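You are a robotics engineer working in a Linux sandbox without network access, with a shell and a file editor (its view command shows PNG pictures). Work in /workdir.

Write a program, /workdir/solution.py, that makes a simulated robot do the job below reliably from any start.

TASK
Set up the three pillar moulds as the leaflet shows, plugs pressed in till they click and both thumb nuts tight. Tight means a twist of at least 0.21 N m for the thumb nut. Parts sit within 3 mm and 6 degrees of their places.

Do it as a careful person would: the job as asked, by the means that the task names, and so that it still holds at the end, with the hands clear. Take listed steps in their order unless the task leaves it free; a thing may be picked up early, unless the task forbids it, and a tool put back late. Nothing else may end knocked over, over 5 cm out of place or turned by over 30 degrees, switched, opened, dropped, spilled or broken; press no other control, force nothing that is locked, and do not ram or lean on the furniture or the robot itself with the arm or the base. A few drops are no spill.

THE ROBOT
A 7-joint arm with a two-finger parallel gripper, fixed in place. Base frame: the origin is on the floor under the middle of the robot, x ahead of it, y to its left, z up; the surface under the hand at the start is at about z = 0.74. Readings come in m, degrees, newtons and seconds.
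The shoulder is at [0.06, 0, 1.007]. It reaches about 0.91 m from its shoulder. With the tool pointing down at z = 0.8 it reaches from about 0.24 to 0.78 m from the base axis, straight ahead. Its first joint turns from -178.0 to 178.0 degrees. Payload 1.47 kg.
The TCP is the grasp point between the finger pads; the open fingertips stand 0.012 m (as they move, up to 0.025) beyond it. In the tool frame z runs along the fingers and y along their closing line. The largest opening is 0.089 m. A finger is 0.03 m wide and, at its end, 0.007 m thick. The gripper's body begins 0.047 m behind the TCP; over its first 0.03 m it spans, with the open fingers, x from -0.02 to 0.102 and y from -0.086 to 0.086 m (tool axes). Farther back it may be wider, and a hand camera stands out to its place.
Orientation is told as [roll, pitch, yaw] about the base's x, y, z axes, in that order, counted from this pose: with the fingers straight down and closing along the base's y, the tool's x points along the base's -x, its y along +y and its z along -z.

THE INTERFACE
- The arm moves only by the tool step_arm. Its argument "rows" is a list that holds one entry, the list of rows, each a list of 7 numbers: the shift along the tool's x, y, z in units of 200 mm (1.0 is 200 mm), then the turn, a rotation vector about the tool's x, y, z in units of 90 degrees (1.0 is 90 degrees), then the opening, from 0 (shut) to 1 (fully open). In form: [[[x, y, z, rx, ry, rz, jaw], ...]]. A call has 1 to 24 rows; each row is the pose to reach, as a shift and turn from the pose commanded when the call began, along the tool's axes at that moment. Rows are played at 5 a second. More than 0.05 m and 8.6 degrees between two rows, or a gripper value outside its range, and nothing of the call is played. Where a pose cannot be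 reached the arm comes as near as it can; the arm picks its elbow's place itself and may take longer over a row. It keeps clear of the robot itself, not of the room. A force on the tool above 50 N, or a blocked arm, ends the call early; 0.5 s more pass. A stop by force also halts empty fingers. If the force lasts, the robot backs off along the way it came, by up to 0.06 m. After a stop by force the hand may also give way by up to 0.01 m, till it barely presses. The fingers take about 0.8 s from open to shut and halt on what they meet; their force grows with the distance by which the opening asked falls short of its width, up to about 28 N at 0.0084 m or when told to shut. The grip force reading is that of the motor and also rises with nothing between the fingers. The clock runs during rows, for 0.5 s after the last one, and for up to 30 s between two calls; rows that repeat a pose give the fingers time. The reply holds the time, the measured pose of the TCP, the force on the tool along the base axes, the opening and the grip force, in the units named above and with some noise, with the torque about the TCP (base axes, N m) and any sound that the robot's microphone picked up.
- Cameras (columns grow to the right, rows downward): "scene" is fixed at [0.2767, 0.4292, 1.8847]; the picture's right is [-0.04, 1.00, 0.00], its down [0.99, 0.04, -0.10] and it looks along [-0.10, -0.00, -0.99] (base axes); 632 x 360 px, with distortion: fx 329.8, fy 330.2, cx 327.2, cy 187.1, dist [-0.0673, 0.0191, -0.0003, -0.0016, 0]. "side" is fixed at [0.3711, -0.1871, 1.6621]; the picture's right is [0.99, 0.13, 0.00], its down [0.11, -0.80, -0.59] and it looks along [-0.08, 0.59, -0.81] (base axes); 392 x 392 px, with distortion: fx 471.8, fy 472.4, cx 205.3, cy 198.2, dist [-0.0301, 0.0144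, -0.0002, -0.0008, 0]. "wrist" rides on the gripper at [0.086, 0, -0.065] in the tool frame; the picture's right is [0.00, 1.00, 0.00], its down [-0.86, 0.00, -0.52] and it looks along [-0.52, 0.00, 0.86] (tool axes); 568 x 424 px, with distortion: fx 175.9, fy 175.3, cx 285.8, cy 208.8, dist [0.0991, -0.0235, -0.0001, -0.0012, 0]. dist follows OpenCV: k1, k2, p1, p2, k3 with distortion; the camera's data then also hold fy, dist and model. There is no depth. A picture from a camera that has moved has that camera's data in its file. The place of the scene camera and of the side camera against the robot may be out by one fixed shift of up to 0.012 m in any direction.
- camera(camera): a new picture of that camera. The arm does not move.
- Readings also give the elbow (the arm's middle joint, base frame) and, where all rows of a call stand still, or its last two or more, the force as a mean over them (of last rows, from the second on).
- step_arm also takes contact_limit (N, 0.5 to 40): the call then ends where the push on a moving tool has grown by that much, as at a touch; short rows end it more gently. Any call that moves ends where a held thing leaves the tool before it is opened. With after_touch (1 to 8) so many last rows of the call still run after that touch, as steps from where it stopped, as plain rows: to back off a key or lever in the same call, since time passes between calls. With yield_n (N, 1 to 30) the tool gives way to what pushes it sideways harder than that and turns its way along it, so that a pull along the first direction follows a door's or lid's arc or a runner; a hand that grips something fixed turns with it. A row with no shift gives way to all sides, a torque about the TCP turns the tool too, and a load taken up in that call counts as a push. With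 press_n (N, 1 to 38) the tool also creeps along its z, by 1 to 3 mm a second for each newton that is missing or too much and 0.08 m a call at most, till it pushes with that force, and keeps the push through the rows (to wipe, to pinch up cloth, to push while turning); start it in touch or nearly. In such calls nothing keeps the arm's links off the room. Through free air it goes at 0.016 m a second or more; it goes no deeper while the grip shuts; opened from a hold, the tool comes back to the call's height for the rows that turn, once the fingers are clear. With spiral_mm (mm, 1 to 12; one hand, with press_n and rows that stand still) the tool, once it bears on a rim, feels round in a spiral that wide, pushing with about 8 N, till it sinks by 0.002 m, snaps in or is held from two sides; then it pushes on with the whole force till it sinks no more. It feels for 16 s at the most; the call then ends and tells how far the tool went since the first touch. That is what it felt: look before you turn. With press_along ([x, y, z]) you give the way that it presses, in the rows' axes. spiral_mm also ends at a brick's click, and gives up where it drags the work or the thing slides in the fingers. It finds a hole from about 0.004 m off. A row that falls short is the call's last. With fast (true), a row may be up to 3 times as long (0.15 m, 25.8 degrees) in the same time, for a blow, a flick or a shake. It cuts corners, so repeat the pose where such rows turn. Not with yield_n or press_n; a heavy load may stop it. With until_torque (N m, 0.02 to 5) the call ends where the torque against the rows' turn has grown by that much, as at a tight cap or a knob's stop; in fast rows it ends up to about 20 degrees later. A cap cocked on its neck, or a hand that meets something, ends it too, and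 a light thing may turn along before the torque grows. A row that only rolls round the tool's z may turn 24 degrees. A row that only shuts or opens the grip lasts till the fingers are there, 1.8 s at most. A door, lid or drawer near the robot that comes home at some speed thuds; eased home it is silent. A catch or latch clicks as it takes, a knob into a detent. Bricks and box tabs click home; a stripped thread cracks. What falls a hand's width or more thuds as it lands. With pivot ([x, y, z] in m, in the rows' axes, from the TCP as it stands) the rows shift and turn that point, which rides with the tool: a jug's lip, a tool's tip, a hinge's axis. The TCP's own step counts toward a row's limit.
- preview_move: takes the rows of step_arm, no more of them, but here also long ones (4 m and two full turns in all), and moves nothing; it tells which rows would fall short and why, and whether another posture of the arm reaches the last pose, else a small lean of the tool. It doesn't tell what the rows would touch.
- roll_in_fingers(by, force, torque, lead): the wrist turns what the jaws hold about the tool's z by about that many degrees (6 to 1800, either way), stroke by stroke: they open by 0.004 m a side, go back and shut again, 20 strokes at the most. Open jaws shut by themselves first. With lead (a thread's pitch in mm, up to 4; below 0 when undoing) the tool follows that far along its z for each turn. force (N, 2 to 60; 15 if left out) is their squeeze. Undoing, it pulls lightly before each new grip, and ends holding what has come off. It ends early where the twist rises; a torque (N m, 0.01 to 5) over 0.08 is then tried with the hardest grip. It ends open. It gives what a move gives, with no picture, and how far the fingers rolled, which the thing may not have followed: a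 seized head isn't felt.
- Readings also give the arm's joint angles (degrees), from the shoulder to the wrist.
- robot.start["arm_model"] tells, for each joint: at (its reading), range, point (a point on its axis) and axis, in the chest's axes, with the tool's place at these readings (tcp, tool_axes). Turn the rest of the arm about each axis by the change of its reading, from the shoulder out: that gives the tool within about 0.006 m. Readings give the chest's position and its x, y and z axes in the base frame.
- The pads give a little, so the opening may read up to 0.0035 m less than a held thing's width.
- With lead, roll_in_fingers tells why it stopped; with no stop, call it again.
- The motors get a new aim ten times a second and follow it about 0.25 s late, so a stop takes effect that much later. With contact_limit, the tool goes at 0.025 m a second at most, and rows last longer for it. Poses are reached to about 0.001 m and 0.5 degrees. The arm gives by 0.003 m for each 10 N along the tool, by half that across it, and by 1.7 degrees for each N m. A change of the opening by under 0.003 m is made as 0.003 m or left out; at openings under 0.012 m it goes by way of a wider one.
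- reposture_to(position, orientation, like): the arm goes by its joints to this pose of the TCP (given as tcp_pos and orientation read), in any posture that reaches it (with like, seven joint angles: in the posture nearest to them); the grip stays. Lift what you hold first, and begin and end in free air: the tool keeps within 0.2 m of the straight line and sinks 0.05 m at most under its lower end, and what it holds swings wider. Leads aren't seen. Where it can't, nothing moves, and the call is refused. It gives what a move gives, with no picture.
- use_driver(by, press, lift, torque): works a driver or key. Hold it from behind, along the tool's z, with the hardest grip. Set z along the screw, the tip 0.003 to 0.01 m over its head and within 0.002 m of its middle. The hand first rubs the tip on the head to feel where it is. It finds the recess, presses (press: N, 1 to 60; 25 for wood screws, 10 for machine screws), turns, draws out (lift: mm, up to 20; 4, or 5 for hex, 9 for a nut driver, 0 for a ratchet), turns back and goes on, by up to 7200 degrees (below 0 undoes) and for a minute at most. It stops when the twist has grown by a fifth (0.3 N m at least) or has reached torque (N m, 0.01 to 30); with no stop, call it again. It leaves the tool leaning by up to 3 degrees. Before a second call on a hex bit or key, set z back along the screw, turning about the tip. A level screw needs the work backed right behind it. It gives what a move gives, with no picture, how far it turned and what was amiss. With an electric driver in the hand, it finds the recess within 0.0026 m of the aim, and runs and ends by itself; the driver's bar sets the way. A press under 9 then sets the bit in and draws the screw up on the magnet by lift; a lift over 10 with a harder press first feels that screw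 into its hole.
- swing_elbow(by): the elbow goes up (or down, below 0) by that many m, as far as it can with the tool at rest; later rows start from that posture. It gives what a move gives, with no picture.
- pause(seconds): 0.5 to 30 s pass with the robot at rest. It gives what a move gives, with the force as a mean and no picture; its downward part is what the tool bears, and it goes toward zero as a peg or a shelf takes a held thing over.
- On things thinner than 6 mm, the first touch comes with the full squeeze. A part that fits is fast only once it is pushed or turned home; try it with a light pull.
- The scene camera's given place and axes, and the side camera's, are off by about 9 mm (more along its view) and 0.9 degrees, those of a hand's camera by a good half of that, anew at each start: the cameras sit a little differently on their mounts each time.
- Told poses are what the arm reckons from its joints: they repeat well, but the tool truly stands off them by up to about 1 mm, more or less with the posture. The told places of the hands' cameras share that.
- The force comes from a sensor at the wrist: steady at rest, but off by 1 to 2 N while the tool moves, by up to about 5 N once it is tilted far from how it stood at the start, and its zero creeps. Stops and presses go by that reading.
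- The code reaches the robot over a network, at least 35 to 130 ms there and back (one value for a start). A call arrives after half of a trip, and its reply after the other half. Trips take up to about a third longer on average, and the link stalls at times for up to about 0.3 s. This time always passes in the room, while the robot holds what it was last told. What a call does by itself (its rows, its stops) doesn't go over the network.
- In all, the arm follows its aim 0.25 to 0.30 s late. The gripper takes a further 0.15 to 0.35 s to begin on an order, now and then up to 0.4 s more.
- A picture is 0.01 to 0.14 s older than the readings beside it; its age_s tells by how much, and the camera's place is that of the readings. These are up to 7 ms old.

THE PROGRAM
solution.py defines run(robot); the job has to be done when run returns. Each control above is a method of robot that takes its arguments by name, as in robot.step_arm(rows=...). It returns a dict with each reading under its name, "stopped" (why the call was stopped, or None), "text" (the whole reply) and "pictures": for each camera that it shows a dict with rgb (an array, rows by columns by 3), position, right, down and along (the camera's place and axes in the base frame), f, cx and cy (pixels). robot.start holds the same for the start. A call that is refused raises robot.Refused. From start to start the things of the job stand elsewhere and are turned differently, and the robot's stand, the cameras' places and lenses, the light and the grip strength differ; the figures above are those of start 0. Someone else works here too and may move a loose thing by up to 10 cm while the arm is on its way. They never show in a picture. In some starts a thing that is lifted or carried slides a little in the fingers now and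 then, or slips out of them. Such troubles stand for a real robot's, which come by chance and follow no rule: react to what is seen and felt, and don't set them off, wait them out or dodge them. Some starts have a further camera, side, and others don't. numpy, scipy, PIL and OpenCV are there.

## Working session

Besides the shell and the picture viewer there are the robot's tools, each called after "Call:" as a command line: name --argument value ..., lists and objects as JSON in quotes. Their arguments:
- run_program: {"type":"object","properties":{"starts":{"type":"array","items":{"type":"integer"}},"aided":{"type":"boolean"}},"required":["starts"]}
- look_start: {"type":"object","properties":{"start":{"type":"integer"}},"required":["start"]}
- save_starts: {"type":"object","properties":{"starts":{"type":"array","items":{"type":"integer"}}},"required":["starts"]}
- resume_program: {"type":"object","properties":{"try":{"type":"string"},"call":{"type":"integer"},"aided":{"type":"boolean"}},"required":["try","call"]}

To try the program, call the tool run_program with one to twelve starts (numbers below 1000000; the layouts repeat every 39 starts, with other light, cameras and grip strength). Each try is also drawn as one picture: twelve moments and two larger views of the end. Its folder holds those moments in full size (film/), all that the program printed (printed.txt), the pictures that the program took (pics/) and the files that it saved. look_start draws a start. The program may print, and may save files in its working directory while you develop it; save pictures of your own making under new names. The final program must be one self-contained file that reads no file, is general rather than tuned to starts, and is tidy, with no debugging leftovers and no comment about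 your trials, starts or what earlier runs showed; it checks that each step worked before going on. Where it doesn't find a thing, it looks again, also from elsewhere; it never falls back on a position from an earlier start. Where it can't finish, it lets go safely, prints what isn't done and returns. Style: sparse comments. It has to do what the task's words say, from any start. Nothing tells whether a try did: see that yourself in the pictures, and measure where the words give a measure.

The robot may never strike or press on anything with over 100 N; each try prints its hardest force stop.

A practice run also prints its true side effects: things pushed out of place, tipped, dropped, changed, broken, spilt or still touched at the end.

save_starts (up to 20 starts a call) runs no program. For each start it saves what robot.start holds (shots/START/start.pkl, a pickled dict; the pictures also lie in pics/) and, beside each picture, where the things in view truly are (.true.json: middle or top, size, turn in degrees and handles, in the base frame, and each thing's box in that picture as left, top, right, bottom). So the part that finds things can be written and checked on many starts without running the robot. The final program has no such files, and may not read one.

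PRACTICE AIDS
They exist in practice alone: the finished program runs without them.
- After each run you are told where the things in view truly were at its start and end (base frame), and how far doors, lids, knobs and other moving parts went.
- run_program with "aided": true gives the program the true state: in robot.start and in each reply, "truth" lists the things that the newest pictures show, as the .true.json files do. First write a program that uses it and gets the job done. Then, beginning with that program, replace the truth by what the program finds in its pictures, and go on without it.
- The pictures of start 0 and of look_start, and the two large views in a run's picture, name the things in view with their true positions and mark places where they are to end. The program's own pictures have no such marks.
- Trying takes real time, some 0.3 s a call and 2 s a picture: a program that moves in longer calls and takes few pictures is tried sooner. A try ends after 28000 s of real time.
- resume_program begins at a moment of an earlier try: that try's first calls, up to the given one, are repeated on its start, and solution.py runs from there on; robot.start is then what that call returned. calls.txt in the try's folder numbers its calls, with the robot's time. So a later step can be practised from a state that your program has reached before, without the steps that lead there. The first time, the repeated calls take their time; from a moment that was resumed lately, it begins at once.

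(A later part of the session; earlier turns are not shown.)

```bash
cd /workdir && ls && cat mk.sh && wc -l src/*.py && cat src/a_arm.py
```

```text
__pycache__
a.txt
arm0.py
b.txt
bases.pkl
cache
dev.py
exp1.py
exp2.py
exp3.py
exp4.py
exp5.py
exp6.py
exp7.py
fitbase.py
fitlib.py
fitparts.py
geo.py
lay.py
ls2.py
ls_starts.py
mk.sh
mont.py
o.png
o1.txt
o2.txt
pics
pr.sh
runs
shots
sol.py
solution.py
src
src_v1
start0
t1.py
t10.py
t11.py
t12.py
t2.py
t3.py
t4.py
t5.py
t6.py
t7.py
t8.py
t9.py
v
v1.py
x9.pkl
x_wall.py
#!/bin/bash
cd /workdir; cat src/[a-w]_*.py > sol.py; cat sol.py src/z_dev.py > solution.py; python3 -m py_compile solution.py && python3 -m pyflakes sol.py 2>/dev/null
  284 src/a_arm.py
  243 src/b_view.py
  369 src/c_things.py
  339 src/d_plan.py
  333 src/e_job.py
   34 src/x_drop.py
   59 src/x_survey.py
   66 src/z_dev.py
 1727 total
"""Sets up three pillar moulds: plugs, tubes, wick bar, thumb nuts, wick pins.

Lengths are in mm and angles in degrees. Places are in the bench frame: its origin lies on
the table under the middle of the mould base, x runs along the base, y away from the robot.
A hand pose is (x, y, z, yaw, tilt): the camera side of the hand faces yaw, and the fingers
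lean that way by tilt.
"""
import contextlib
import functools
import heapq
import itertools
import re
from dataclasses import dataclass, field, replace

import cv2
import numpy as np
from scipy.spatial.transform import Rotation

TABLE_Z = 740.0
FULL_OPEN = 88.8
UP = np.array([0.0, 0.0, 1.0])


class Trouble(Exception):
    """A step did not go as planned."""


def wrap(angle):
    return (angle + 180.0) % 360.0 - 180.0


def heading(yaw):
    a = np.radians(yaw)
    return np.stack([np.cos(a), np.sin(a), np.zeros_like(a)], -1)


def bearing(v):
    return np.degrees(np.arctan2(v[..., 1], v[..., 0]))


def norm(v):
    return np.linalg.norm(v, axis=-1)


def dot(a, b):
    return (a * b).sum(-1)


def unit(v):
    return v / (norm(v)[..., None] + 1e-12)


def across(v, axis):
    """The direction of v, seen along an axis."""
    return unit(v - dot(v, axis)[..., None] * axis)


def spin(yaw):
    return np.stack([heading(yaw), heading(yaw + 90.0), UP], -1)


def tool_axes(pose):
    pose = np.asarray(pose, float)
    ahead, tilt = heading(pose[..., 3]), np.radians(pose[..., 4:5])
    x = np.cos(tilt) * ahead + np.sin(tilt) * UP
    z = np.sin(tilt) * ahead - np.cos(tilt) * UP
    return np.stack([x, np.cross(z, x), z], -1)


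def raised(pose, by):
    return np.asarray(pose, float) + [0, 0, by, 0, 0]


@dataclass
class Frame:
    """The bench frame, as seen from the robot's base."""
    origin: np.ndarray
    yaw: float

    def point(self, p):
        return (p - self.origin) @ spin(self.yaw)

    def axes(self, axes):
        return spin(self.yaw).T @ axes


# ---------------------------------------------------------------- the hand's shape

CAMERA_IN_TOOL = np.array([85.0, 0.0, -66.0])


def tip_reach(opening):
    """How far the fingertips stand beyond the TCP."""
    return np.sqrt(55.0 ** 2 - (opening / 2 - 9) ** 2) - 29.9


def block_points(near, far, spacing=5.0):
    """Surface points of a block between two rectangles, each (x0, x1, y0, y1, z)."""
    near, far = np.array(near, float), np.array(far, float)
    sizes = (max(near[1] - near[0], far[1] - far[0]), max(near[3] - near[2], far[3] - far[2]),
             abs(far - near).max())
    a, b, c = np.meshgrid(*(np.linspace(0, 1, int(size / spacing) + 2) for size in sizes))
    shell = (a % 1 == 0) | (b % 1 == 0) | (c % 1 == 0)
    a, b, cut = a[shell], b[shell], near + c[shell][:, None] * (far - near)
    return np.stack([cut[:, 0] + a * (cut[:, 1] - cut[:, 0]),
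                     cut[:, 2] + b * (cut[:, 3] - cut[:, 2]), cut[:, 4]], 1)


@functools.lru_cache(None)
def hand_pieces(opening):
    """Convex pieces of the hand, as points in the tool frame."""
    tip, gap = tip_reach(opening), opening / 2
    elbow_y = np.interp(opening, [0, 40, 89], [53, 70, 86])
    elbow_z = np.interp(opening, [0, 40, 89], [-40, -51, -70])
    pad, knuckle = (-15.5, 15.5, gap, gap + 7), (-15.5, 15.5, gap, gap + 13)
    elbow = (-15.5, 15.5, min(gap, 25), elbow_y)
    finger = [block_points((*pad, tip), (*pad, tip - 12)),
              block_points((*knuckle, tip - 12), (*knuckle, tip - 38)),
              block_points((*knuckle, tip - 38), (*elbow, elbow_z + 6), 6),
              block_points((*elbow, elbow_z + 6), (-15.5, 15.5, 25, 50, -100), 8)]
    pieces = finger + [piece * [1, -1, 1] for piece in finger] + [
        block_points((-23, 23, -51, 51, -47), (-38, 38, -51, 51, -100), 6),
        block_points((-38, 38, -51, 51, -100), (-40, 40, -56, 51, -175), 10),
        block_points((-40, 40, -40, 40, -175), (-45, 45, -45, 45, -300), 16),
        block_points((-56, -33, -19, 19, -80), (-56, -33, -19, 19, -120), 6)]
    for piece in pieces:
        chamfer = max(76, elbow_y + 7) - abs(piece[:, 1])
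        piece[:, 0] = np.clip(piece[:, 0], -chamfer, chamfer)
    camera = block_points((-13, 13, -13, 13, 1), (-13, 13, -13, 13, -25))
    return pieces + [CAMERA_IN_TOOL + camera @ Rotation.from_euler("y", -31, degrees=True).as_matrix().T,
                     block_points((70, 98, -12, 12, -88), (30, 60, -12, 12, -130), 8)]


# ---------------------------------------------------------------- the arm

@dataclass
class Posture:
    head: np.ndarray            # where the hand's axis passes the wrist
    wrist: np.ndarray
    elbow: np.ndarray
    slack: np.ndarray           # how far the wrist stays from the outer and the inner end of its reach
    roll: np.ndarray            # the last three joints; the wrist flips over where it is not bent
    bend: np.ndarray
    twist: np.ndarray

    @property
    def leeway(self):
        return np.min([self.slack - 4, 100 - abs(self.roll), self.bend - 8, 172 - abs(self.twist)], 0)

    @property
    def strain(self):
        cost = (0.4 * np.maximum(0, 30 - self.slack) + 0.3 * np.maximum(0, abs(self.roll) - 25)
                + np.maximum(0, 25 - self.bend) + 0.3 * np.maximum(0, abs(self.twist) - 135) + 0.01 * abs(self.twist))
        return np.where(self.leeway > 4, cost, np.inf)


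class Arm:
    def __init__(self, robot):
        self.robot = robot
        self.reply = robot.start
        self.frame = Frame(np.array([0.0, 0.0, TABLE_Z]), 0.0)
        self.opening = FULL_OPEN
        model = robot.start["arm_model"]
        joints = np.array(model["point"]) * 1000
        chest = np.array(robot.start["chest position"]) * 1000
        self.shoulder_in_base = chest + joints[0] @ np.array(robot.start["chest axes"])
        self.upper_arm, self.forearm = norm(joints[3] - joints[1]), norm(joints[4] - joints[3])
        self.crook = np.arccos(abs(unit(joints[4] - joints[3]) @ model["axis"][4]))
        to_tcp = np.array(model["tcp"]) * 1000 - joints[4]
        self.hand_length = abs(to_tcp @ np.array(model["axis"][6]))
        self.wrist_link = np.sqrt(to_tcp @ to_tcp - self.hand_length ** 2)

    @property
    def shoulder(self):
        return self.frame.point(self.shoulder_in_base)

    @property
    def tcp(self):
        return self.frame.point(np.array(self.reply["tcp_pos"]) * 1000)

    @property
    def axes(self):
        turn = Rotation.from_euler("xyz", self.reply["orientation"], degrees=True)
        return self.frame.axes(turn.as_matrix() @ np.diag([-1.0, 1.0, -1.0]))

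    @property
    def pose(self):
        axes = self.axes
        return np.array([*self.tcp, bearing(axes[:, 1]) + 90, np.degrees(np.arcsin(axes[2, 0]))])

    @property
    def width(self):
        return self.reply["grip_width"] * 1000

    @property
    def wound(self):
        joints = np.abs(self.reply["joint angles"])
        return joints[0] > 150 or joints[2] > 100 or joints[4] > 90

    def posture(self, poses):
        """How the arm stands at these poses with its elbow on top."""
        poses = np.asarray(poses, float)
        x, y, z = np.moveaxis(tool_axes(poses), -1, 0)
        head = poses[..., :3] - self.hand_length * z
        along = unit(head - self.shoulder)
        for _ in range(4):
            wrist = head - self.wrist_link * across(along, z)
            out, distance = unit(wrist - self.shoulder), norm(wrist - self.shoulder)[..., None]
            down = across(-UP, out)
            dip = np.arccos(np.clip((distance ** 2 + self.forearm ** 2 - self.upper_arm ** 2) / (2 * distance * self.forearm), -1, 1))
            along = np.cos(dip + self.crook) * out + np.sin(dip + self.crook) * down
        side = np.cross(out, down)
        return Posture(head, wrist, elbow=wrist - self.forearm * (np.cos(dip) * out + np.sin(dip) * down),
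                       slack=np.minimum(self.upper_arm + self.forearm - distance, distance - 110)[..., 0],
                       roll=np.degrees(np.arctan2(dot(z, side), dot(z, np.cross(side, along)))),
                       bend=np.degrees(np.arccos(np.clip(dot(z, along), -1, 1))),
                       twist=np.degrees(np.arctan2(dot(along, y), dot(along, x))))

    def line(self, start, goal, step=45.0, turn=8.0):
        """Poses from start to goal, turning the way that the last joint allows."""
        start, goal = np.array(start, float), np.array(goal, float)
        change = goal - start
        change[3] = wrap(change[3])
        if abs(change[3]) > 6:
            swing = wrap(bearing(goal[:3] - self.shoulder) - bearing(start[:3] - self.shoulder))
            first, last = self.posture([start, goal]).twist
            change[3] += 360 * round((swing + last - first - change[3]) / 360)
        count = int(max(norm(change[:3]) / step, norm(change[3:]) / turn)) + 1
        return start + np.arange(1, count + 1)[:, None] / count * change

    def play(self, poses, **options):
        """One call of rows, counted from the measured pose. Tells whether it ran through."""
        tcp, axes = self.tcp, self.axes
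        rows = [[*((pose[:3] - tcp) @ axes / 200),
                 *(Rotation.from_matrix(axes.T @ tool_axes(pose)).as_rotvec(degrees=True) / 90),
                 np.clip(self.opening / FULL_OPEN, 0, 1)] for pose in poses]
        self.reply = self.robot.step_arm(rows=[np.array(rows).tolist()], **options)
        return not self.reply["stopped"] and not any("out of reach" in key for key in self.reply)

    def follow(self, poses):
        poses = list(poses)
        while poses:
            batch, poses = poses[:23], poses[23:]
            if not self.play(batch + batch[-1:]):
                raise Trouble(self.reply["stopped"] or "a pose is out of reach")

    def move(self, goal, step=45.0):
        self.follow(self.line(self.pose, goal, step))

    def grip(self, opening):
        self.opening = opening
        self.reply = self.robot.step_arm(rows=[[[0, 0, 0, 0, 0, 0, min(opening / FULL_OPEN, 1)]]])

    def touch(self, goal, force=3.0, step=2.0):
        """Goes gently towards goal till something is in the way. Returns the height left."""
        step = max(step, norm(goal[:3] - self.tcp) / 22)
        self.play(self.line(self.pose, goal, step), contact_limit=force)
        if "left the tool" in (self.reply["stopped"] or ""):
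            raise Trouble(self.reply["stopped"])
        return self.tcp[2] - goal[2]

    def press(self, force, rows=2, **options):
        self.play([self.pose] * rows, press_n=force, press_along=(-UP @ self.axes).tolist(), **options)

    def roll(self, by, force, torque, lead):
        self.reply = self.robot.roll_in_fingers(by=float(by), force=force, torque=torque, lead=lead)
        self.opening = self.width
        return abs(self.reply["fingers rolled"])

    def unwind(self, pose):
        """Goes to pose with the elbow up and the arm in one upright plane."""
        place = self.frame.origin + spin(self.frame.yaw) @ pose[:3]
        axes = spin(self.frame.yaw) @ tool_axes(pose) @ np.diag([-1.0, 1.0, -1.0])
        posture = np.array([bearing(place - self.shoulder_in_base), -10, 0, 110, 0, 80, -self.posture(pose).twist])
        for share in (0.5, 1):
            like = share * posture + (1 - share) * np.array(self.reply["joint angles"])
            with contextlib.suppress(self.robot.Refused):
                self.reply = self.robot.reposture_to(
                    position=(place / 1000).tolist(), like=like.tolist(),
                    orientation=Rotation.from_matrix(axes).as_euler("xyz", degrees=True).tolist())

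    def picture(self, camera="wrist"):
        return self.robot.camera(camera=camera)["pictures"][camera]
```

```bash
cd /workdir && cat src/b_view.py && cat src/c_things.py
```

```text
# ---------------------------------------------------------------- pictures

class View:
    """A picture and the place of its camera in the bench frame."""

    def __init__(self, picture):
        self.lens = picture
        self.image = cv2.GaussianBlur(picture["rgb"].astype(np.float32), (0, 0), 0.6) / 200
        self.told_position = np.array(picture["position"]) * 1000
        u, _, vt = np.linalg.svd(np.stack([picture["right"], picture["down"], picture["along"]], 1))
        self.told_axes = u @ vt
        self.free = np.ones(self.image.shape[:2], np.float32)

    def locate(self, frame, mount=np.zeros(6)):
        """mount: how the camera sits off its told place, in mm and mrad."""
        self.position = frame.point(self.told_position + self.told_axes @ mount[:3])
        self.axes = frame.axes(self.told_axes @ Rotation.from_rotvec(mount[3:] / 1000).as_matrix())
        return self

    def project(self, points):
        local = (points - self.position) @ self.axes
        depth = np.maximum(local[..., 2], 1.0)
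        x, y = local[..., 0] / depth, local[..., 1] / depth
        k1, k2, p1, p2, k3 = self.lens["dist"]
        r2 = np.minimum(x * x + y * y, 4.5)
        gain = 1 + r2 * (k1 + r2 * (k2 + r2 * k3))
        column = x * gain + 2 * p1 * x * y + p2 * (r2 + 2 * x * x)
        row = y * gain + p1 * (r2 + 2 * y * y) + 2 * p2 * x * y
        return np.stack([self.lens["f"] * column + self.lens["cx"],
                         self.lens["fy"] * row + self.lens["cy"]], -1) - 0.5

    def sample(self, pixels, image=None):
        image = self.image if image is None else image
        grid = np.clip(pixels, -99, 9999).astype(np.float32).reshape(len(pixels), -1, 2)
        values = cv2.remap(image, grid[..., 0], grid[..., 1], cv2.INTER_LINEAR)
        return values.reshape(pixels.shape[:-1] + image.shape[2:])

    def colours(self, points):
        """The colours at these points, and whether the points are in view."""
        pixels = self.project(points)
        return self.sample(pixels), self.sample(pixels, self.free) > 0.99

    def hide(self, points, margin=3):
        """Marks what lies behind a convex thing as unseen."""
        points = points[(points - self.position) @ self.axes[:, 2] > 12]
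        if len(points) > 2:
            hull = cv2.convexHull(np.int32(self.project(points)))
            cv2.fillConvexPoly(self.free, hull, 0)
            cv2.polylines(self.free, [hull], True, 0, 2 * margin)

    def hide_hand(self, tcp, axes, opening, margin=3):
        for piece in hand_pieces(round(opening))[:9]:
            self.hide(tcp + piece @ axes.T, margin)

    def balance(self):
        """Scales the colours so that the table is white."""
        rgb, seen = self.colours(plane_grid(np.arange(-470, 470, 6), np.arange(-105, 195, 6), 0))
        if seen.sum() > 20:
            rgb = rgb[seen]
            brightness = rgb.mean(1)
            low, high = np.percentile(brightness, [55, 85])
            self.image /= np.median(rgb[(brightness >= low) & (brightness <= high)], axis=0)


def plane_grid(xs, ys, z):
    x, y = np.meshgrid(xs, ys)
    return np.stack([x, y, np.full(x.shape, z)], -1).astype(float)


# An outline is an array of rows: point, tangent, outward direction, tint. The tint weighs the
# colours so that they are higher inside than outside; rows with no tint don't count, and
# shiny ones take an edge of either kind.

DARK = np.array([-1, -1, -1]) / 3
SHINY = -DARK


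def circle(centre, radius, tint=DARK, count=32):
    outward = heading(np.arange(count) * 360.0 / count)
    return np.hstack([centre + radius * outward, np.cross(UP, outward), outward, np.tile(tint, (count, 1))])


def segment(a, b, outward, tint=DARK, count=8):
    a, b = np.array(a, float), np.array(b, float)
    return np.hstack([np.linspace(a, b, count), np.tile([*unit(b - a), *outward, *tint], (count, 1))])


def flanks(eye, low, high, radius, tint=DARK):
    """The two sides of an upright rod, as seen from eye."""
    aside = np.degrees(np.arccos(min(radius / norm((eye - low)[:2]), 1.0)))
    return np.vstack([segment(low + radius * out, high + radius * out, out, tint, int(norm(high - low) / 5) + 2)
                      for out in heading(bearing(eye - low) + np.array([-aside, aside]))])


def only(outline, rows):
    outline[:, 9:] *= np.reshape(rows, (-1, 1))
    return outline


def far_side(eye, outline):
    return only(outline, dot(unit(eye - outline[:, :3]), outline[:, 6:9]) < -0.15)


def silhouette(eye, stack, tints):
    """The outer edge of a stack of cylinders round the z axis, each (radius, bottom, top)."""
    parts = []
    for (radius, low, high), tint in zip(stack, tints):
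        parts += [circle(z * UP, radius, tint) for z in (low, high) if radius > 3]
        parts.append(flanks(eye, (low + 2) * UP, (high - 2) * UP, radius, tint))
    outline = np.vstack(parts)
    rays = outline[:, :3] + 0.3 * outline[:, 6:9] - eye
    for radius, *ends in stack:
        a, b = ((eye + rays * (z - eye[2]) / (rays[:, 2:] + 1e-9))[:, :2] for z in ends)
        nearest = np.clip(dot(a, a - b) / (norm(a - b) ** 2 + 1e-9), 0, 1)
        only(outline, norm(a + nearest[:, None] * (b - a)) > radius)
    return outline


def find_edges(view, outline, reach):
    """The strongest edge across each point of an outline: pixels, normals and contrasts."""
    points, along, outward, tint = np.split(outline, 4, axis=1)
    pixels = view.project(points)
    tangent = unit(view.project(points + 0.1 * along) - pixels)
    normal = tangent[:, ::-1] * [1, -1]
    normal *= np.sign(((view.project(points + 0.1 * outward) - pixels) * normal).sum(1))[:, None]
    steps = np.arange(-reach - 1, reach + 1.01, 0.25)
    rays = pixels[:, None] + steps[:, None] * normal[:, None]
    rgb = sum(view.sample(rays + side * tangent[:, None]) for side in (-0.7, 0, 0.7)) / 3
    profile = (rgb * tint[:, None]).sum(2)
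    drop, steps = profile[:, :-6] - profile[:, 6:], steps[3:-3]
    drop = np.where((tint > 0).all(1)[:, None], abs(drop), drop)
    best = drop.argmax(1)
    inner = np.clip(best, 1, len(steps) - 2)
    before, peak, after = (drop[np.arange(len(points)), inner + k] for k in (-1, 0, 1))
    offset = steps[inner] + 0.125 * np.clip((before - after) / (before - 2 * peak + after - 1e-9), -2, 2)
    usable = tint.any(1) & (view.sample(rays, view.free).min(1) > 0.99)
    return pixels + offset[:, None] * normal, normal, np.where(usable, peak * (best == inner), np.nan)


def fit_outline(views, start, outline, reaches, hold=0.01):
    """Fits the values so that outline(values, view) lies on edges in all the views.

    hold ties them to the start. Returns them and the share of the outline that lies on edges.
    """
    values = np.array(start, float)
    hold = hold * np.ones(len(values))
    for reach in reaches:
        edges = [find_edges(view, outline(values, view), reach) for view in views]

        def misfit(trial):
            return np.concatenate([
                ((view.project(outline(trial, view)[:, :3]) - pixels) * normal).sum(1)[contrast > 0.025]
                for view, (pixels, normal, contrast) in zip(views, edges)])

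        error = misfit(values)
        slope = np.stack([(misfit(values + step) - error) / 0.02 for step in 0.02 * np.eye(len(values))], 1)
        change = np.zeros(len(values))
        for _ in range(8):
            weighted = slope.T / (1 + ((error + slope @ change) / max(0.5, reach / 5)) ** 2)
            change = -np.linalg.solve(weighted @ slope + np.diag(hold ** 2),
                                      weighted @ error + hold ** 2 * (values - start))
        values = values + change
    seen = sum(np.isfinite(contrast).sum() for _, _, contrast in edges)
    return values, (abs(misfit(values)) < 1.2).sum() / max(seen, 12)


# ---------------------------------------------------------------- the base and the camera's mount

BASE_HALF = (130.0, 35.0)
BASE_TOP = 12.0
SOCKET_X = (-66.0, -5.0, 62.0)
SOCKET_BORE = (13.2, 17.2, 21.2)
SOCKET_TOP = 19.0
POST_X = (-112.0, 112.0)
POST_TOP = 128.0
POST_RADIUS = 4.0


def spot_base(view):
    """The dark green base in one view: how far its size is off, and its frame."""
    view.locate(Frame(np.array([0.0, 0.0, TABLE_Z]), 0.0))
    xs, ys = np.arange(-300, 900, 2.0), np.arange(-800, 800, 2.0)
    rgb, _ = view.colours(plane_grid(xs, ys, BASE_TOP))
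    red, green, blue = np.moveaxis(cv2.GaussianBlur(rgb, (0, 0), 1), -1, 0)
    mask = np.uint8((green > 1.08 * red + 0.01) & (blue > 0.85 * red) & (green > 0.95 * blue))
    mask = cv2.morphologyEx(mask, cv2.MORPH_CLOSE, np.ones((7, 7), np.uint8))
    mask = cv2.morphologyEx(mask, cv2.MORPH_OPEN, np.ones((5, 5), np.uint8))
    best = (np.inf, None)
    for contour in cv2.findContours(mask, cv2.RETR_EXTERNAL, cv2.CHAIN_APPROX_NONE)[0]:
        (column, row), (length, width), yaw = cv2.minAreaRect(contour)
        if length < width:
            length, width, yaw = width, length, yaw + 90
        error = abs(2 * length - 270) + abs(2 * width - 80)
        origin = np.array([xs[0] + 2 * column, ys[0] + 2 * row, TABLE_Z])
        if heading(yaw + 90) @ origin < 0:
            yaw += 180
        if error < best[0]:
            best = (error, Frame(origin, wrap(yaw)))
    return best


def plate_outline(eye):
    """The base plate's outer edge as seen from about eye."""
    x, y = BASE_HALF
    parts = []
    for side in (-1, 1):
        z = 0 if eye[1] * side > y else BASE_TOP
        parts.append(segment([4 - x, side * y, z], [x - 4, side * y, z], [0, side, 0], count=40))
        z = 0 if eye[0] * side > x else BASE_TOP
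        parts += [segment([side * x, half * 16, z], [side * x, half * (y - 2), z], [side, 0, 0], count=6)
                  for half in (-1, 1)]
    return np.vstack(parts)


def fittings_outline(view):
    """The sockets' bores and the tops of the posts."""
    parts = [far_side(view.position, circle([x, 0, SOCKET_TOP], bore)) for x, bore in zip(SOCKET_X, SOCKET_BORE)]
    for x in POST_X:
        top = np.array([x, 0, POST_TOP])
        post = np.vstack([flanks(view.position, top - 50 * UP, top - 2 * UP, POST_RADIUS),
                          far_side(view.position, circle(top, POST_RADIUS, count=24))])
        parts.append(only(post, norm((view.position - top)[:2]) > 50))
    return np.vstack(parts)


def calibrate(views, frame):
    """The base's frame, the hand camera's mount and the fit's quality, from views of the base."""
    plates = {view: plate_outline(view.locate(frame).position) for view in views}

    def framed(values):
        return Frame(frame.origin + [values[6], values[7], 0], frame.yaw + values[8] / 10)

    def plate(values, view):
        return plates[view.locate(framed(values), values[:6])]

    def whole(values, view):
        return np.vstack([plate(values, view), fittings_outline(view)])

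    values, _ = fit_outline(views, np.zeros(9), plate, (20, 14, 9, 6, 4))
    values, share = fit_outline(views, values, whole, (3, 2, 2))
    return framed(values), values[:6], share


# ---------------------------------------------------------------- the things on the table

COLOURS = ("yellow", "red", "blue")
TAN = np.array([0, 0, -1.0])
TINTS = np.array([[0, 1.0, -1.0], [1.0, -1.0, 0], [-1.0, 0, 1.0]])
PLUG_FOOT, PLUG_FLANGE, PLUG_HOLE, PLUG_HEIGHT = 8.2, 13.3, 15.5, 24.3
TUBE_HEIGHT, TUBE_WALL = 80.0, 2.7
BAR_HALF, BAR_HEIGHT, BAR_TOP = (125.0, 9.0), 14.0, 119.0
NUT_COLLAR, NUT_RADIUS, NUT_HEIGHT = 4.0, 13.6, 15.2
PIN_LENGTH, PIN_HEAD, PIN_RADIUS, PIN_FOOT = 117.0, 19.0, 7.5, 8.0
BLOCK_HALF, BLOCK_HEIGHT = (65.0, 25.0), 40.0
LEAFLET_HALF, LEAFLET_HEIGHT, LEAFLET_LEAN = 210.0, 300.0, 0.17
RESTS = {"plug": (113, 53, 180, 0), "tube": (90, 0), "nut": (90, 180, 0), "pin": (86.5, 78, 95, 104)}


@dataclass(eq=False)
class Part:
    kind: str
    size: int = 0
    at: np.ndarray = None       # the middle of its foot
    yaw: float = 0.0
    lean: float = 0.0           # how far it is tipped over, with its foot towards yaw
    seated: bool = False

    def __str__(self):
        which = {"plug": COLOURS, "tube": ("slim", "medium", "wide")}.get(self.kind)
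        return f"{which[self.size]} {self.kind}" if which else self.kind

    @property
    def stack(self):
        """Its shape as cylinders (radius, bottom, top), from the foot up."""
        more = 4.0 * self.size
        return {"plug": [(12.7 + more, 0, PLUG_FOOT), (18.8 + more, PLUG_FOOT, PLUG_FLANGE),
                         (14.1 + more, PLUG_FLANGE, PLUG_HEIGHT)],
                "tube": [(18 + more, 0, TUBE_HEIGHT)],
                "bar": [(BAR_HALF[1], 0, BAR_HEIGHT)],
                "nut": [(7.5, 0, NUT_COLLAR), (NUT_RADIUS, NUT_COLLAR, NUT_HEIGHT)],
                "pin": [(1.3, 0, PIN_LENGTH - PIN_HEAD), (PIN_RADIUS, PIN_LENGTH - PIN_HEAD, PIN_LENGTH)]}[self.kind]

    @property
    def tipped(self):
        return abs(self.lean) > 30

    @property
    def round(self):
        """Whether it looks the same from all sides."""
        return self.kind != "bar" and self.lean % 180 == 0

    @property
    def radius(self):
        return max(self.stack)[0]

    @property
    def height(self):
        return self.stack[-1][2]

    @property
    def width(self):
        """How wide it is in the fingers."""
        return 2 * (self.radius if self.tipped else self.stack[-1][0])

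    @property
    def axes(self):
        return tool_axes([0, 0, 0, self.yaw, self.lean]) * [1, -1, -1]

    @property
    def waist(self):
        """The middle of its widest piece."""
        return self.at + np.mean(max(self.stack)[1:]) * self.axes[:, 2]

    @property
    def points(self):
        if self.kind == "bar":
            ends = (-BAR_HALF[0], BAR_HALF[0], -BAR_HALF[1], BAR_HALF[1])
            return self.at + block_points((*ends, 0), (*ends, BAR_HEIGHT), 8) @ self.axes.T
        rings = [radius * heading(np.arange(0, 360, 30.0)) + z * UP
                 for radius, low, high in self.stack for z in np.linspace(low, high, int((high - low) / 25) + 2)]
        return self.at + np.vstack(rings) @ self.axes.T

    @property
    def prism(self):
        """The room it takes: x, y, yaw, half length, half width, rounding, top."""
        if not self.lean:
            extent = (*BAR_HALF, 0) if self.kind == "bar" else (0, 0, self.radius)
            return (*self.at[:2], self.yaw, *extent, self.at[2] + self.height)
        points = self.points @ spin(self.yaw)
        low, high = points.min(0), points.max(0)
        return (*(spin(self.yaw) @ (low + high) / 2)[:2], self.yaw, *(high - low)[:2] / 2, 0, high[2])

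    @property
    def top(self):
        return self.prism[6]

    def placed(self, waist, yaw, lean):
        part = replace(self, at=np.zeros(3), yaw=yaw, lean=lean)
        return replace(part, at=waist - part.waist)

    def resting(self, place, yaw, lean):
        """The part on the table with its waist over that place."""
        part = self.placed(place, yaw, lean)
        return replace(part, at=part.at - part.points[:, 2].min() * UP)

    def outline(self, view):
        axes, tipped = self.axes, self.tipped
        eye, top = (view.position - self.at) @ axes, self.height * UP

        def bores(radius, count):
            return [only(circle(z * UP, radius, count=count), facing > 20)
                    for z, facing in ((0, -eye[2]), (self.height, eye[2] - self.height))]

        if self.kind == "bar":
            lines = ([circle(top + [x, 0, 0], 8.7, tint, 16) for x, tint in zip(SOCKET_X, TINTS)]
                     + [circle(top + [x, 0, 0], 4.6, DARK, 16) for x in POST_X])
        elif self.kind == "tube":
            outside = silhouette(eye, self.stack, [SHINY if tipped else DARK])
            lines = bores(self.radius - TUBE_WALL, 48) + [only(outside, tipped | (outside[:, 2] == self.height))]
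        elif self.kind == "pin":
            lines = [silhouette(eye, self.stack, [SHINY * (tipped or self.at[2] > BAR_TOP), DARK])]
        elif self.kind == "nut":
            lines = [silhouette(eye, self.stack, [TINTS[0]] * 2)] + bores(3.9, 24)
        else:
            hole = circle(PLUG_HOLE * UP, 2.0, count=20)
            lines = [silhouette(eye, self.stack, [TINTS[self.size]] * 3), only(hole, unit(eye)[2] > 0.6)]
        outline = np.vstack(lines)
        outline[:, :9] = (outline[:, :9].reshape(-1, 3) @ axes.T).reshape(-1, 9)
        outline[:, :3] += self.at
        return outline


def beside(points, prism):
    """How far points are from an upright prism, seen from above."""
    x, y, yaw, length, width, rounding, _ = prism
    flat = abs((points[..., :2] - [x, y]) @ spin(yaw)[:2, :2]) - [length, width]
    return norm(np.maximum(flat, 0)) + np.minimum(flat.max(-1), 0) - rounding


@dataclass
class Leaflet:
    at: np.ndarray              # the middle of its front foot edge
    yaw: float

    def face(self, xs, zs):
        x, z = np.meshgrid(xs, zs)
        return self.at + np.stack([x, z * LEAFLET_LEAN, z], -1) @ spin(self.yaw).T

    def local(self, points):
        """Along its foot, in front of its leaning face, and up."""
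        x, y, z = np.moveaxis((points - self.at) @ spin(self.yaw), -1, 0)
        return x, (z * LEAFLET_LEAN - y) / np.hypot(1, LEAFLET_LEAN), z

    def distance(self, points):
        x, ahead, z = self.local(points)
        gaps = np.stack([ahead, abs(x) - LEAFLET_HALF, z - LEAFLET_HEIGHT], -1)
        return norm(np.maximum(gaps, 0)) + np.minimum(gaps.max(-1), 0)

    def covers(self, eye, points):
        (eye_x, near, _), (x, far, _) = self.local(eye), self.local(points)
        across = eye_x + (x - eye_x) * near / np.maximum(near - far, 1e-6)
        return (far < 4) & (np.minimum(abs(across), abs(x)) < LEAFLET_HALF + 2)


def find_leaflet(views):
    """Its face is the plane on which the views agree; its sides show against the tan wall."""
    def agreement(guess):
        face = Leaflet(np.array([0, guess[0], 0]), guess[1]).face(np.arange(-120, 121, 3), np.arange(15, 200, 3))
        prints = []
        for view in near:
            rgb, seen = view.colours(face)
            grey = np.log(rgb.mean(-1) + 0.1)
            detail = np.clip(grey - cv2.GaussianBlur(grey, (0, 0), 4), -0.15, 0.15)
            prints.append(detail * cv2.erode(np.float32(seen), np.ones((5, 5))))
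        return (sum(prints) ** 2 - sum(one ** 2 for one in prints)).sum()

    near = [view for view in views if abs(view.position[0]) < 200]
    y, yaw = max(itertools.product(range(50, 170, 5), range(-15, 16, 3)), key=agreement)
    y, yaw = max(itertools.product(range(y - 4, y + 5), range(yaw - 2, yaw + 3)), key=agreement)
    leaflet = Leaflet(np.array([0.0, y, 0.0]), yaw)
    xs = np.arange(-450, 451)
    face = leaflet.face(xs, np.arange(130, 230, 3))
    step = np.r_[np.ones(25), -np.ones(25)]
    score = np.zeros(len(xs))
    for view in views:
        rgb, seen = view.colours(face)
        tan = ramp(chroma(rgb)[1], 0.02, 0.08)
        score += (smooth(tan, step[None]) * (smooth(seen, abs(step)[None]) > 49.5)).sum(0)
    width = int(2 * LEAFLET_HALF)
    middle = xs[np.argmax(score[:-width] - score[width:])] + LEAFLET_HALF
    return Leaflet(leaflet.at + middle * heading(yaw), yaw)


def find_table(views, leaflet):
    """The white table's left, right, front and back edges; the wall rises from the last."""
    def outline(values, view):
        left, right, front, back = values
        edges = np.vstack([segment([left, -90, 0], [left, 180, 0], [1, 0, 0], count=16),
                           segment([right, -90, 0], [right, 180, 0], [-1, 0, 0], TAN, 16),
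                           segment([-460, front, 0], [460, front, 0], [0, 1, 0], count=40),
                           segment([-460, back, 0], [460, back, 0], [0, -1, 0], TAN, 60)])
        return only(edges, ~leaflet.covers(view.position, edges[:, :3]))

    left, right, front, back = fit_outline(views, [-485, 485, -115, 205], outline, (20, 10, 4, 2))[0]
    return np.array([min(left, -right), max(right, -left), front, back])


def chroma(rgb):
    """Red against green, and green against blue."""
    total = rgb.sum(-1) + 0.05
    return (rgb[..., 0] - rgb[..., 1]) / total, (rgb[..., 1] - rgb[..., 2]) / total


def ramp(value, low, high):
    return np.clip((value - low) / (high - low), 0, 1)


def looks(colour, rgb):
    """How much each pixel has this colour, from 0 to 1."""
    redness, yellowness = chroma(rgb)
    if colour == "yellow":
        return ramp(yellowness, 0.11, 0.16) * ramp(yellowness - redness, 0.0, 0.05)
    if colour == "brass":
        return np.maximum(looks("yellow", rgb), ramp(rgb.mean(-1), 1.03, 1.13))
    if colour == "red":
        return ramp(redness - yellowness, 0.08, 0.16)
    if colour == "blue":
        return ramp(-yellowness, 0.06, 0.11)
    return ramp(rgb.mean(-1), 0.6, 0.45) * ramp(abs(redness), 0.07, 0.045) * ramp(abs(yellowness + 0.01), 0.09, 0.06)


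def ring_kernel(inner, outer, step):
    half = int(outer / step) + 1
    offsets = plane_grid(*[step * np.arange(-half, half + 1)] * 2, 0)
    weight = ramp(norm(offsets), inner - step / 2, inner + step / 2) * ramp(norm(offsets), outer + step / 2, outer - step / 2)
    return np.float32(weight / weight.sum()), np.float32(unit(offsets))


def smooth(image, kernel):
    return cv2.filter2D(np.float32(image), -1, kernel, borderType=cv2.BORDER_CONSTANT)


def blob(colour, radius, gap):
    """Scores a patch of one colour with other colours round it."""
    def score(rgb, seen, step):
        mask = looks(colour, rgb) * seen
        disc, ring = ring_kernel(-9, radius - 1, step)[0], ring_kernel(radius + gap, radius + gap + 5, step)[0]
        support = smooth(seen, disc)
        return smooth(mask, disc) / (support + 0.01) - smooth(mask, ring) / (smooth(seen, ring) + 0.01), support
    return score


def rim(radius):
    """Scores a grey ring that is darker inside."""
    def score(rgb, seen, step):
        grey = np.log(rgb.mean(-1) + 0.1)
        slope = np.stack([cv2.Sobel(grey, -1, *order) / 8 / step for order in ((1, 0), (0, 1))], -1)
        slope *= (seen / np.hypot(norm(slope), 0.03))[..., None]
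        ring, outward = ring_kernel(radius - TUBE_WALL - 1, radius - TUBE_WALL + 0.5, step)
        rise = sum(smooth(slope[..., k], ring * outward[..., k]) for k in (0, 1))
        redness, yellowness = chroma(rgb)
        tinted = np.maximum(ramp(abs(redness), 0.03, 0.06), ramp(abs(yellowness), 0.05, 0.1)) * seen
        support = smooth(seen, ring)
        return (rise - smooth(tinted, ring_kernel(radius - TUBE_WALL + 0.5, radius - 0.5, step)[0])) / (support + 0.01), support
    return score


def streak(part):
    """Scores the long edges and highlights of a lying tube, with its ends."""
    def score(rgb, seen, step):
        grey = np.log(rgb.mean(-1) + 0.1)
        slope = np.stack([cv2.Sobel(grey, -1, *order) / 8 / step for order in ((1, 0), (0, 1))], -1)
        slope *= (cv2.erode(np.float32(seen), np.ones((3, 3))) / np.hypot(norm(slope), 0.015))[..., None]
        along, over = abs(np.moveaxis(slope @ spin(part.yaw)[:2, :2], -1, 0))
        x, y = abs(np.moveaxis(plane_grid(*[step * np.arange(-28, 29)] * 2, 0) @ spin(part.yaw)[:, :2], -1, 0))
        body, ends, beyond = (np.float32(zone / zone.sum()) for zone in (
            (x < 35) & (y < part.radius + 3), (abs(x - 40) < 4) & (y < part.radius - 3), (abs(x - 50) < 4) & (y < part.radius)))
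        stripes = over - along
        return smooth(stripes, body) + (smooth(along, ends) - smooth(np.maximum(stripes, 0), beyond)) / 2, smooth(seen, body)
    return score


def score_map(views, leaflet, grid, score):
    """A score over a level grid, averaged over the views; steep ones count most."""
    total = weights = 0
    for view in views:
        rgb, seen = view.colours(grid)
        value, support = score(rgb, seen & ~leaflet.covers(view.position, grid), grid[0, 1, 0] - grid[0, 0, 0])
        weight = ramp(support, 0.5, 0.9) * unit(view.position - grid)[..., 2] ** 4
        total, weights = total + weight * value, weights + weight
    return total / (weights + 0.02)


def spot(part, views, leaflet, area, others=()):
    """The likeliest place of a part within (x0, x1, y0, y1), apart from the others: score, part."""
    def grid_at(z, step=2.0, margin=32):
        return plane_grid(np.arange(area[0] - margin, area[1] + margin, step),
                          np.arange(area[2] - margin, area[3] + margin, step), part.at[2] + z)

    if part.kind == "bar":
        grid = grid_at(BAR_HEIGHT, margin=90)
        yellow, score, blue = (score_map(views, leaflet, grid, blob(colour, 8, 3)) for colour in COLOURS)
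    else:
        grid, scorer = {
            "plug": lambda: (grid_at(PLUG_FLANGE), blob(COLOURS[part.size], part.radius, 4)),
            "tube": lambda: (grid_at(TUBE_HEIGHT, 1.0), rim(part.radius)),
            "nut": lambda: (grid_at(NUT_HEIGHT - 5), blob("brass", NUT_RADIUS, 2)),
            "pin": lambda: (grid_at(PIN_LENGTH - PIN_HEAD / 2), blob("black", PIN_RADIUS, 6)),
        }[part.kind]()
        score = score_map(views, leaflet, grid, scorer)
    x, y = grid[..., 0], grid[..., 1]
    score[(x < area[0]) | (x > area[1]) | (y < area[2]) | (y > area[3])] = -1
    for other in others:
        score[beside(grid, other.prism) < part.radius - 4] = -1
    if part.kind != "bar":
        best = np.unravel_index(score.argmax(), score.shape)
        return score[best], replace(part, at=np.array([x[best], y[best], part.at[2]]))

    cells = np.column_stack(np.unravel_index(np.argsort(-score, axis=None)[:60], score.shape))
    yaws = np.arange(-180, 180, 1.0)
    total = score[tuple(cells.T)][:, None]
    for marks, offset in ((yellow, SOCKET_X[0]), (blue, SOCKET_X[2])):
        there = np.float32(cells[:, None, ::-1] + heading(yaws)[:, :2] * (offset - SOCKET_X[1]) / 2)
        total = total + cv2.remap(np.float32(marks), there[..., 0], there[..., 1], cv2.INTER_LINEAR)
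    cell, turn = np.unravel_index(total.argmax(), total.shape)
    at = grid[tuple(cells[cell])] - SOCKET_X[1] * heading(yaws[turn]) - BAR_HEIGHT * UP
    return total.max() / 3, replace(part, at=at, yaw=yaws[turn])


def spot_tipped(part, views, leaflet, area, others):
    """The likeliest place of a part that may lie any way up, apart from these prisms."""
    grid = plane_grid(np.arange(area[0] - 60, area[1] + 60, 2.0), np.arange(area[2] - 60, area[3] + 60, 2.0), part.radius)
    if part.kind == "tube":
        scorers = [streak(replace(part, yaw=yaw)) for yaw in range(0, 180, 15)]
    else:
        colour = {"plug": COLOURS[part.size], "nut": "brass", "pin": "black"}[part.kind]
        scorers = [blob(colour, min(0.8 * part.radius + 1, 14), part.radius - 2)]
    score = np.max([score_map(views, leaflet, grid, scorer) for scorer in scorers], 0)
    x, y = grid[..., 0], grid[..., 1]
    score[(x < area[0]) | (x > area[1]) | (y < area[2]) | (y > area[3])] = -1
    for prism in others:
        score[beside(grid, prism) < 4] = -1
    return grid[np.unravel_index(score.argmax(), score.shape)]


def recognise(part, place, views):
    """How a part rests near that place: share, part."""
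    fits = []
    for lean in RESTS[part.kind]:
        yaws = range(0, 360, 15 if part.kind in ("pin", "tube") else 30) if lean % 180 else [0]
        share, seen = max((measure(part.resting(place, yaw, lean), views, reaches=(14, 8, 5, 3, 2)) for yaw in yaws),
                          key=lambda fit: fit[0])
        free_share, free = measure(seen, views, np.eye(3), tipping=lean % 180 > 0)
        fits += [(share + 0.1 * (lean == 0), seen), (free_share - 0.12 + 0.1 * (lean == 0), free)]
    return max(fits, key=lambda fit: fit[0])


def measure(part, views, directions=np.eye(3)[:2], reaches=(5, 3, 2), tipping=False):
    """Turns the part and shifts it along these directions till its outline fits the nearest views: share, part."""
    views = [view for view in views if view.colours(part.points)[1].mean() > 0.2]
    views = sorted(views, key=lambda view: norm(view.position - part.at))[:3]
    if not views:
        return 0.0, part

    def moved(values):
        return part.placed(part.waist + values[2:] @ directions,
                           part.yaw + (not part.round) * values[0], part.lean + tipping * values[1])

    values, share = fit_outline(views, np.zeros(len(directions) + 2),
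                                lambda values, view: moved(values).outline(view), reaches, 0.05)
    return share, moved(values)
```

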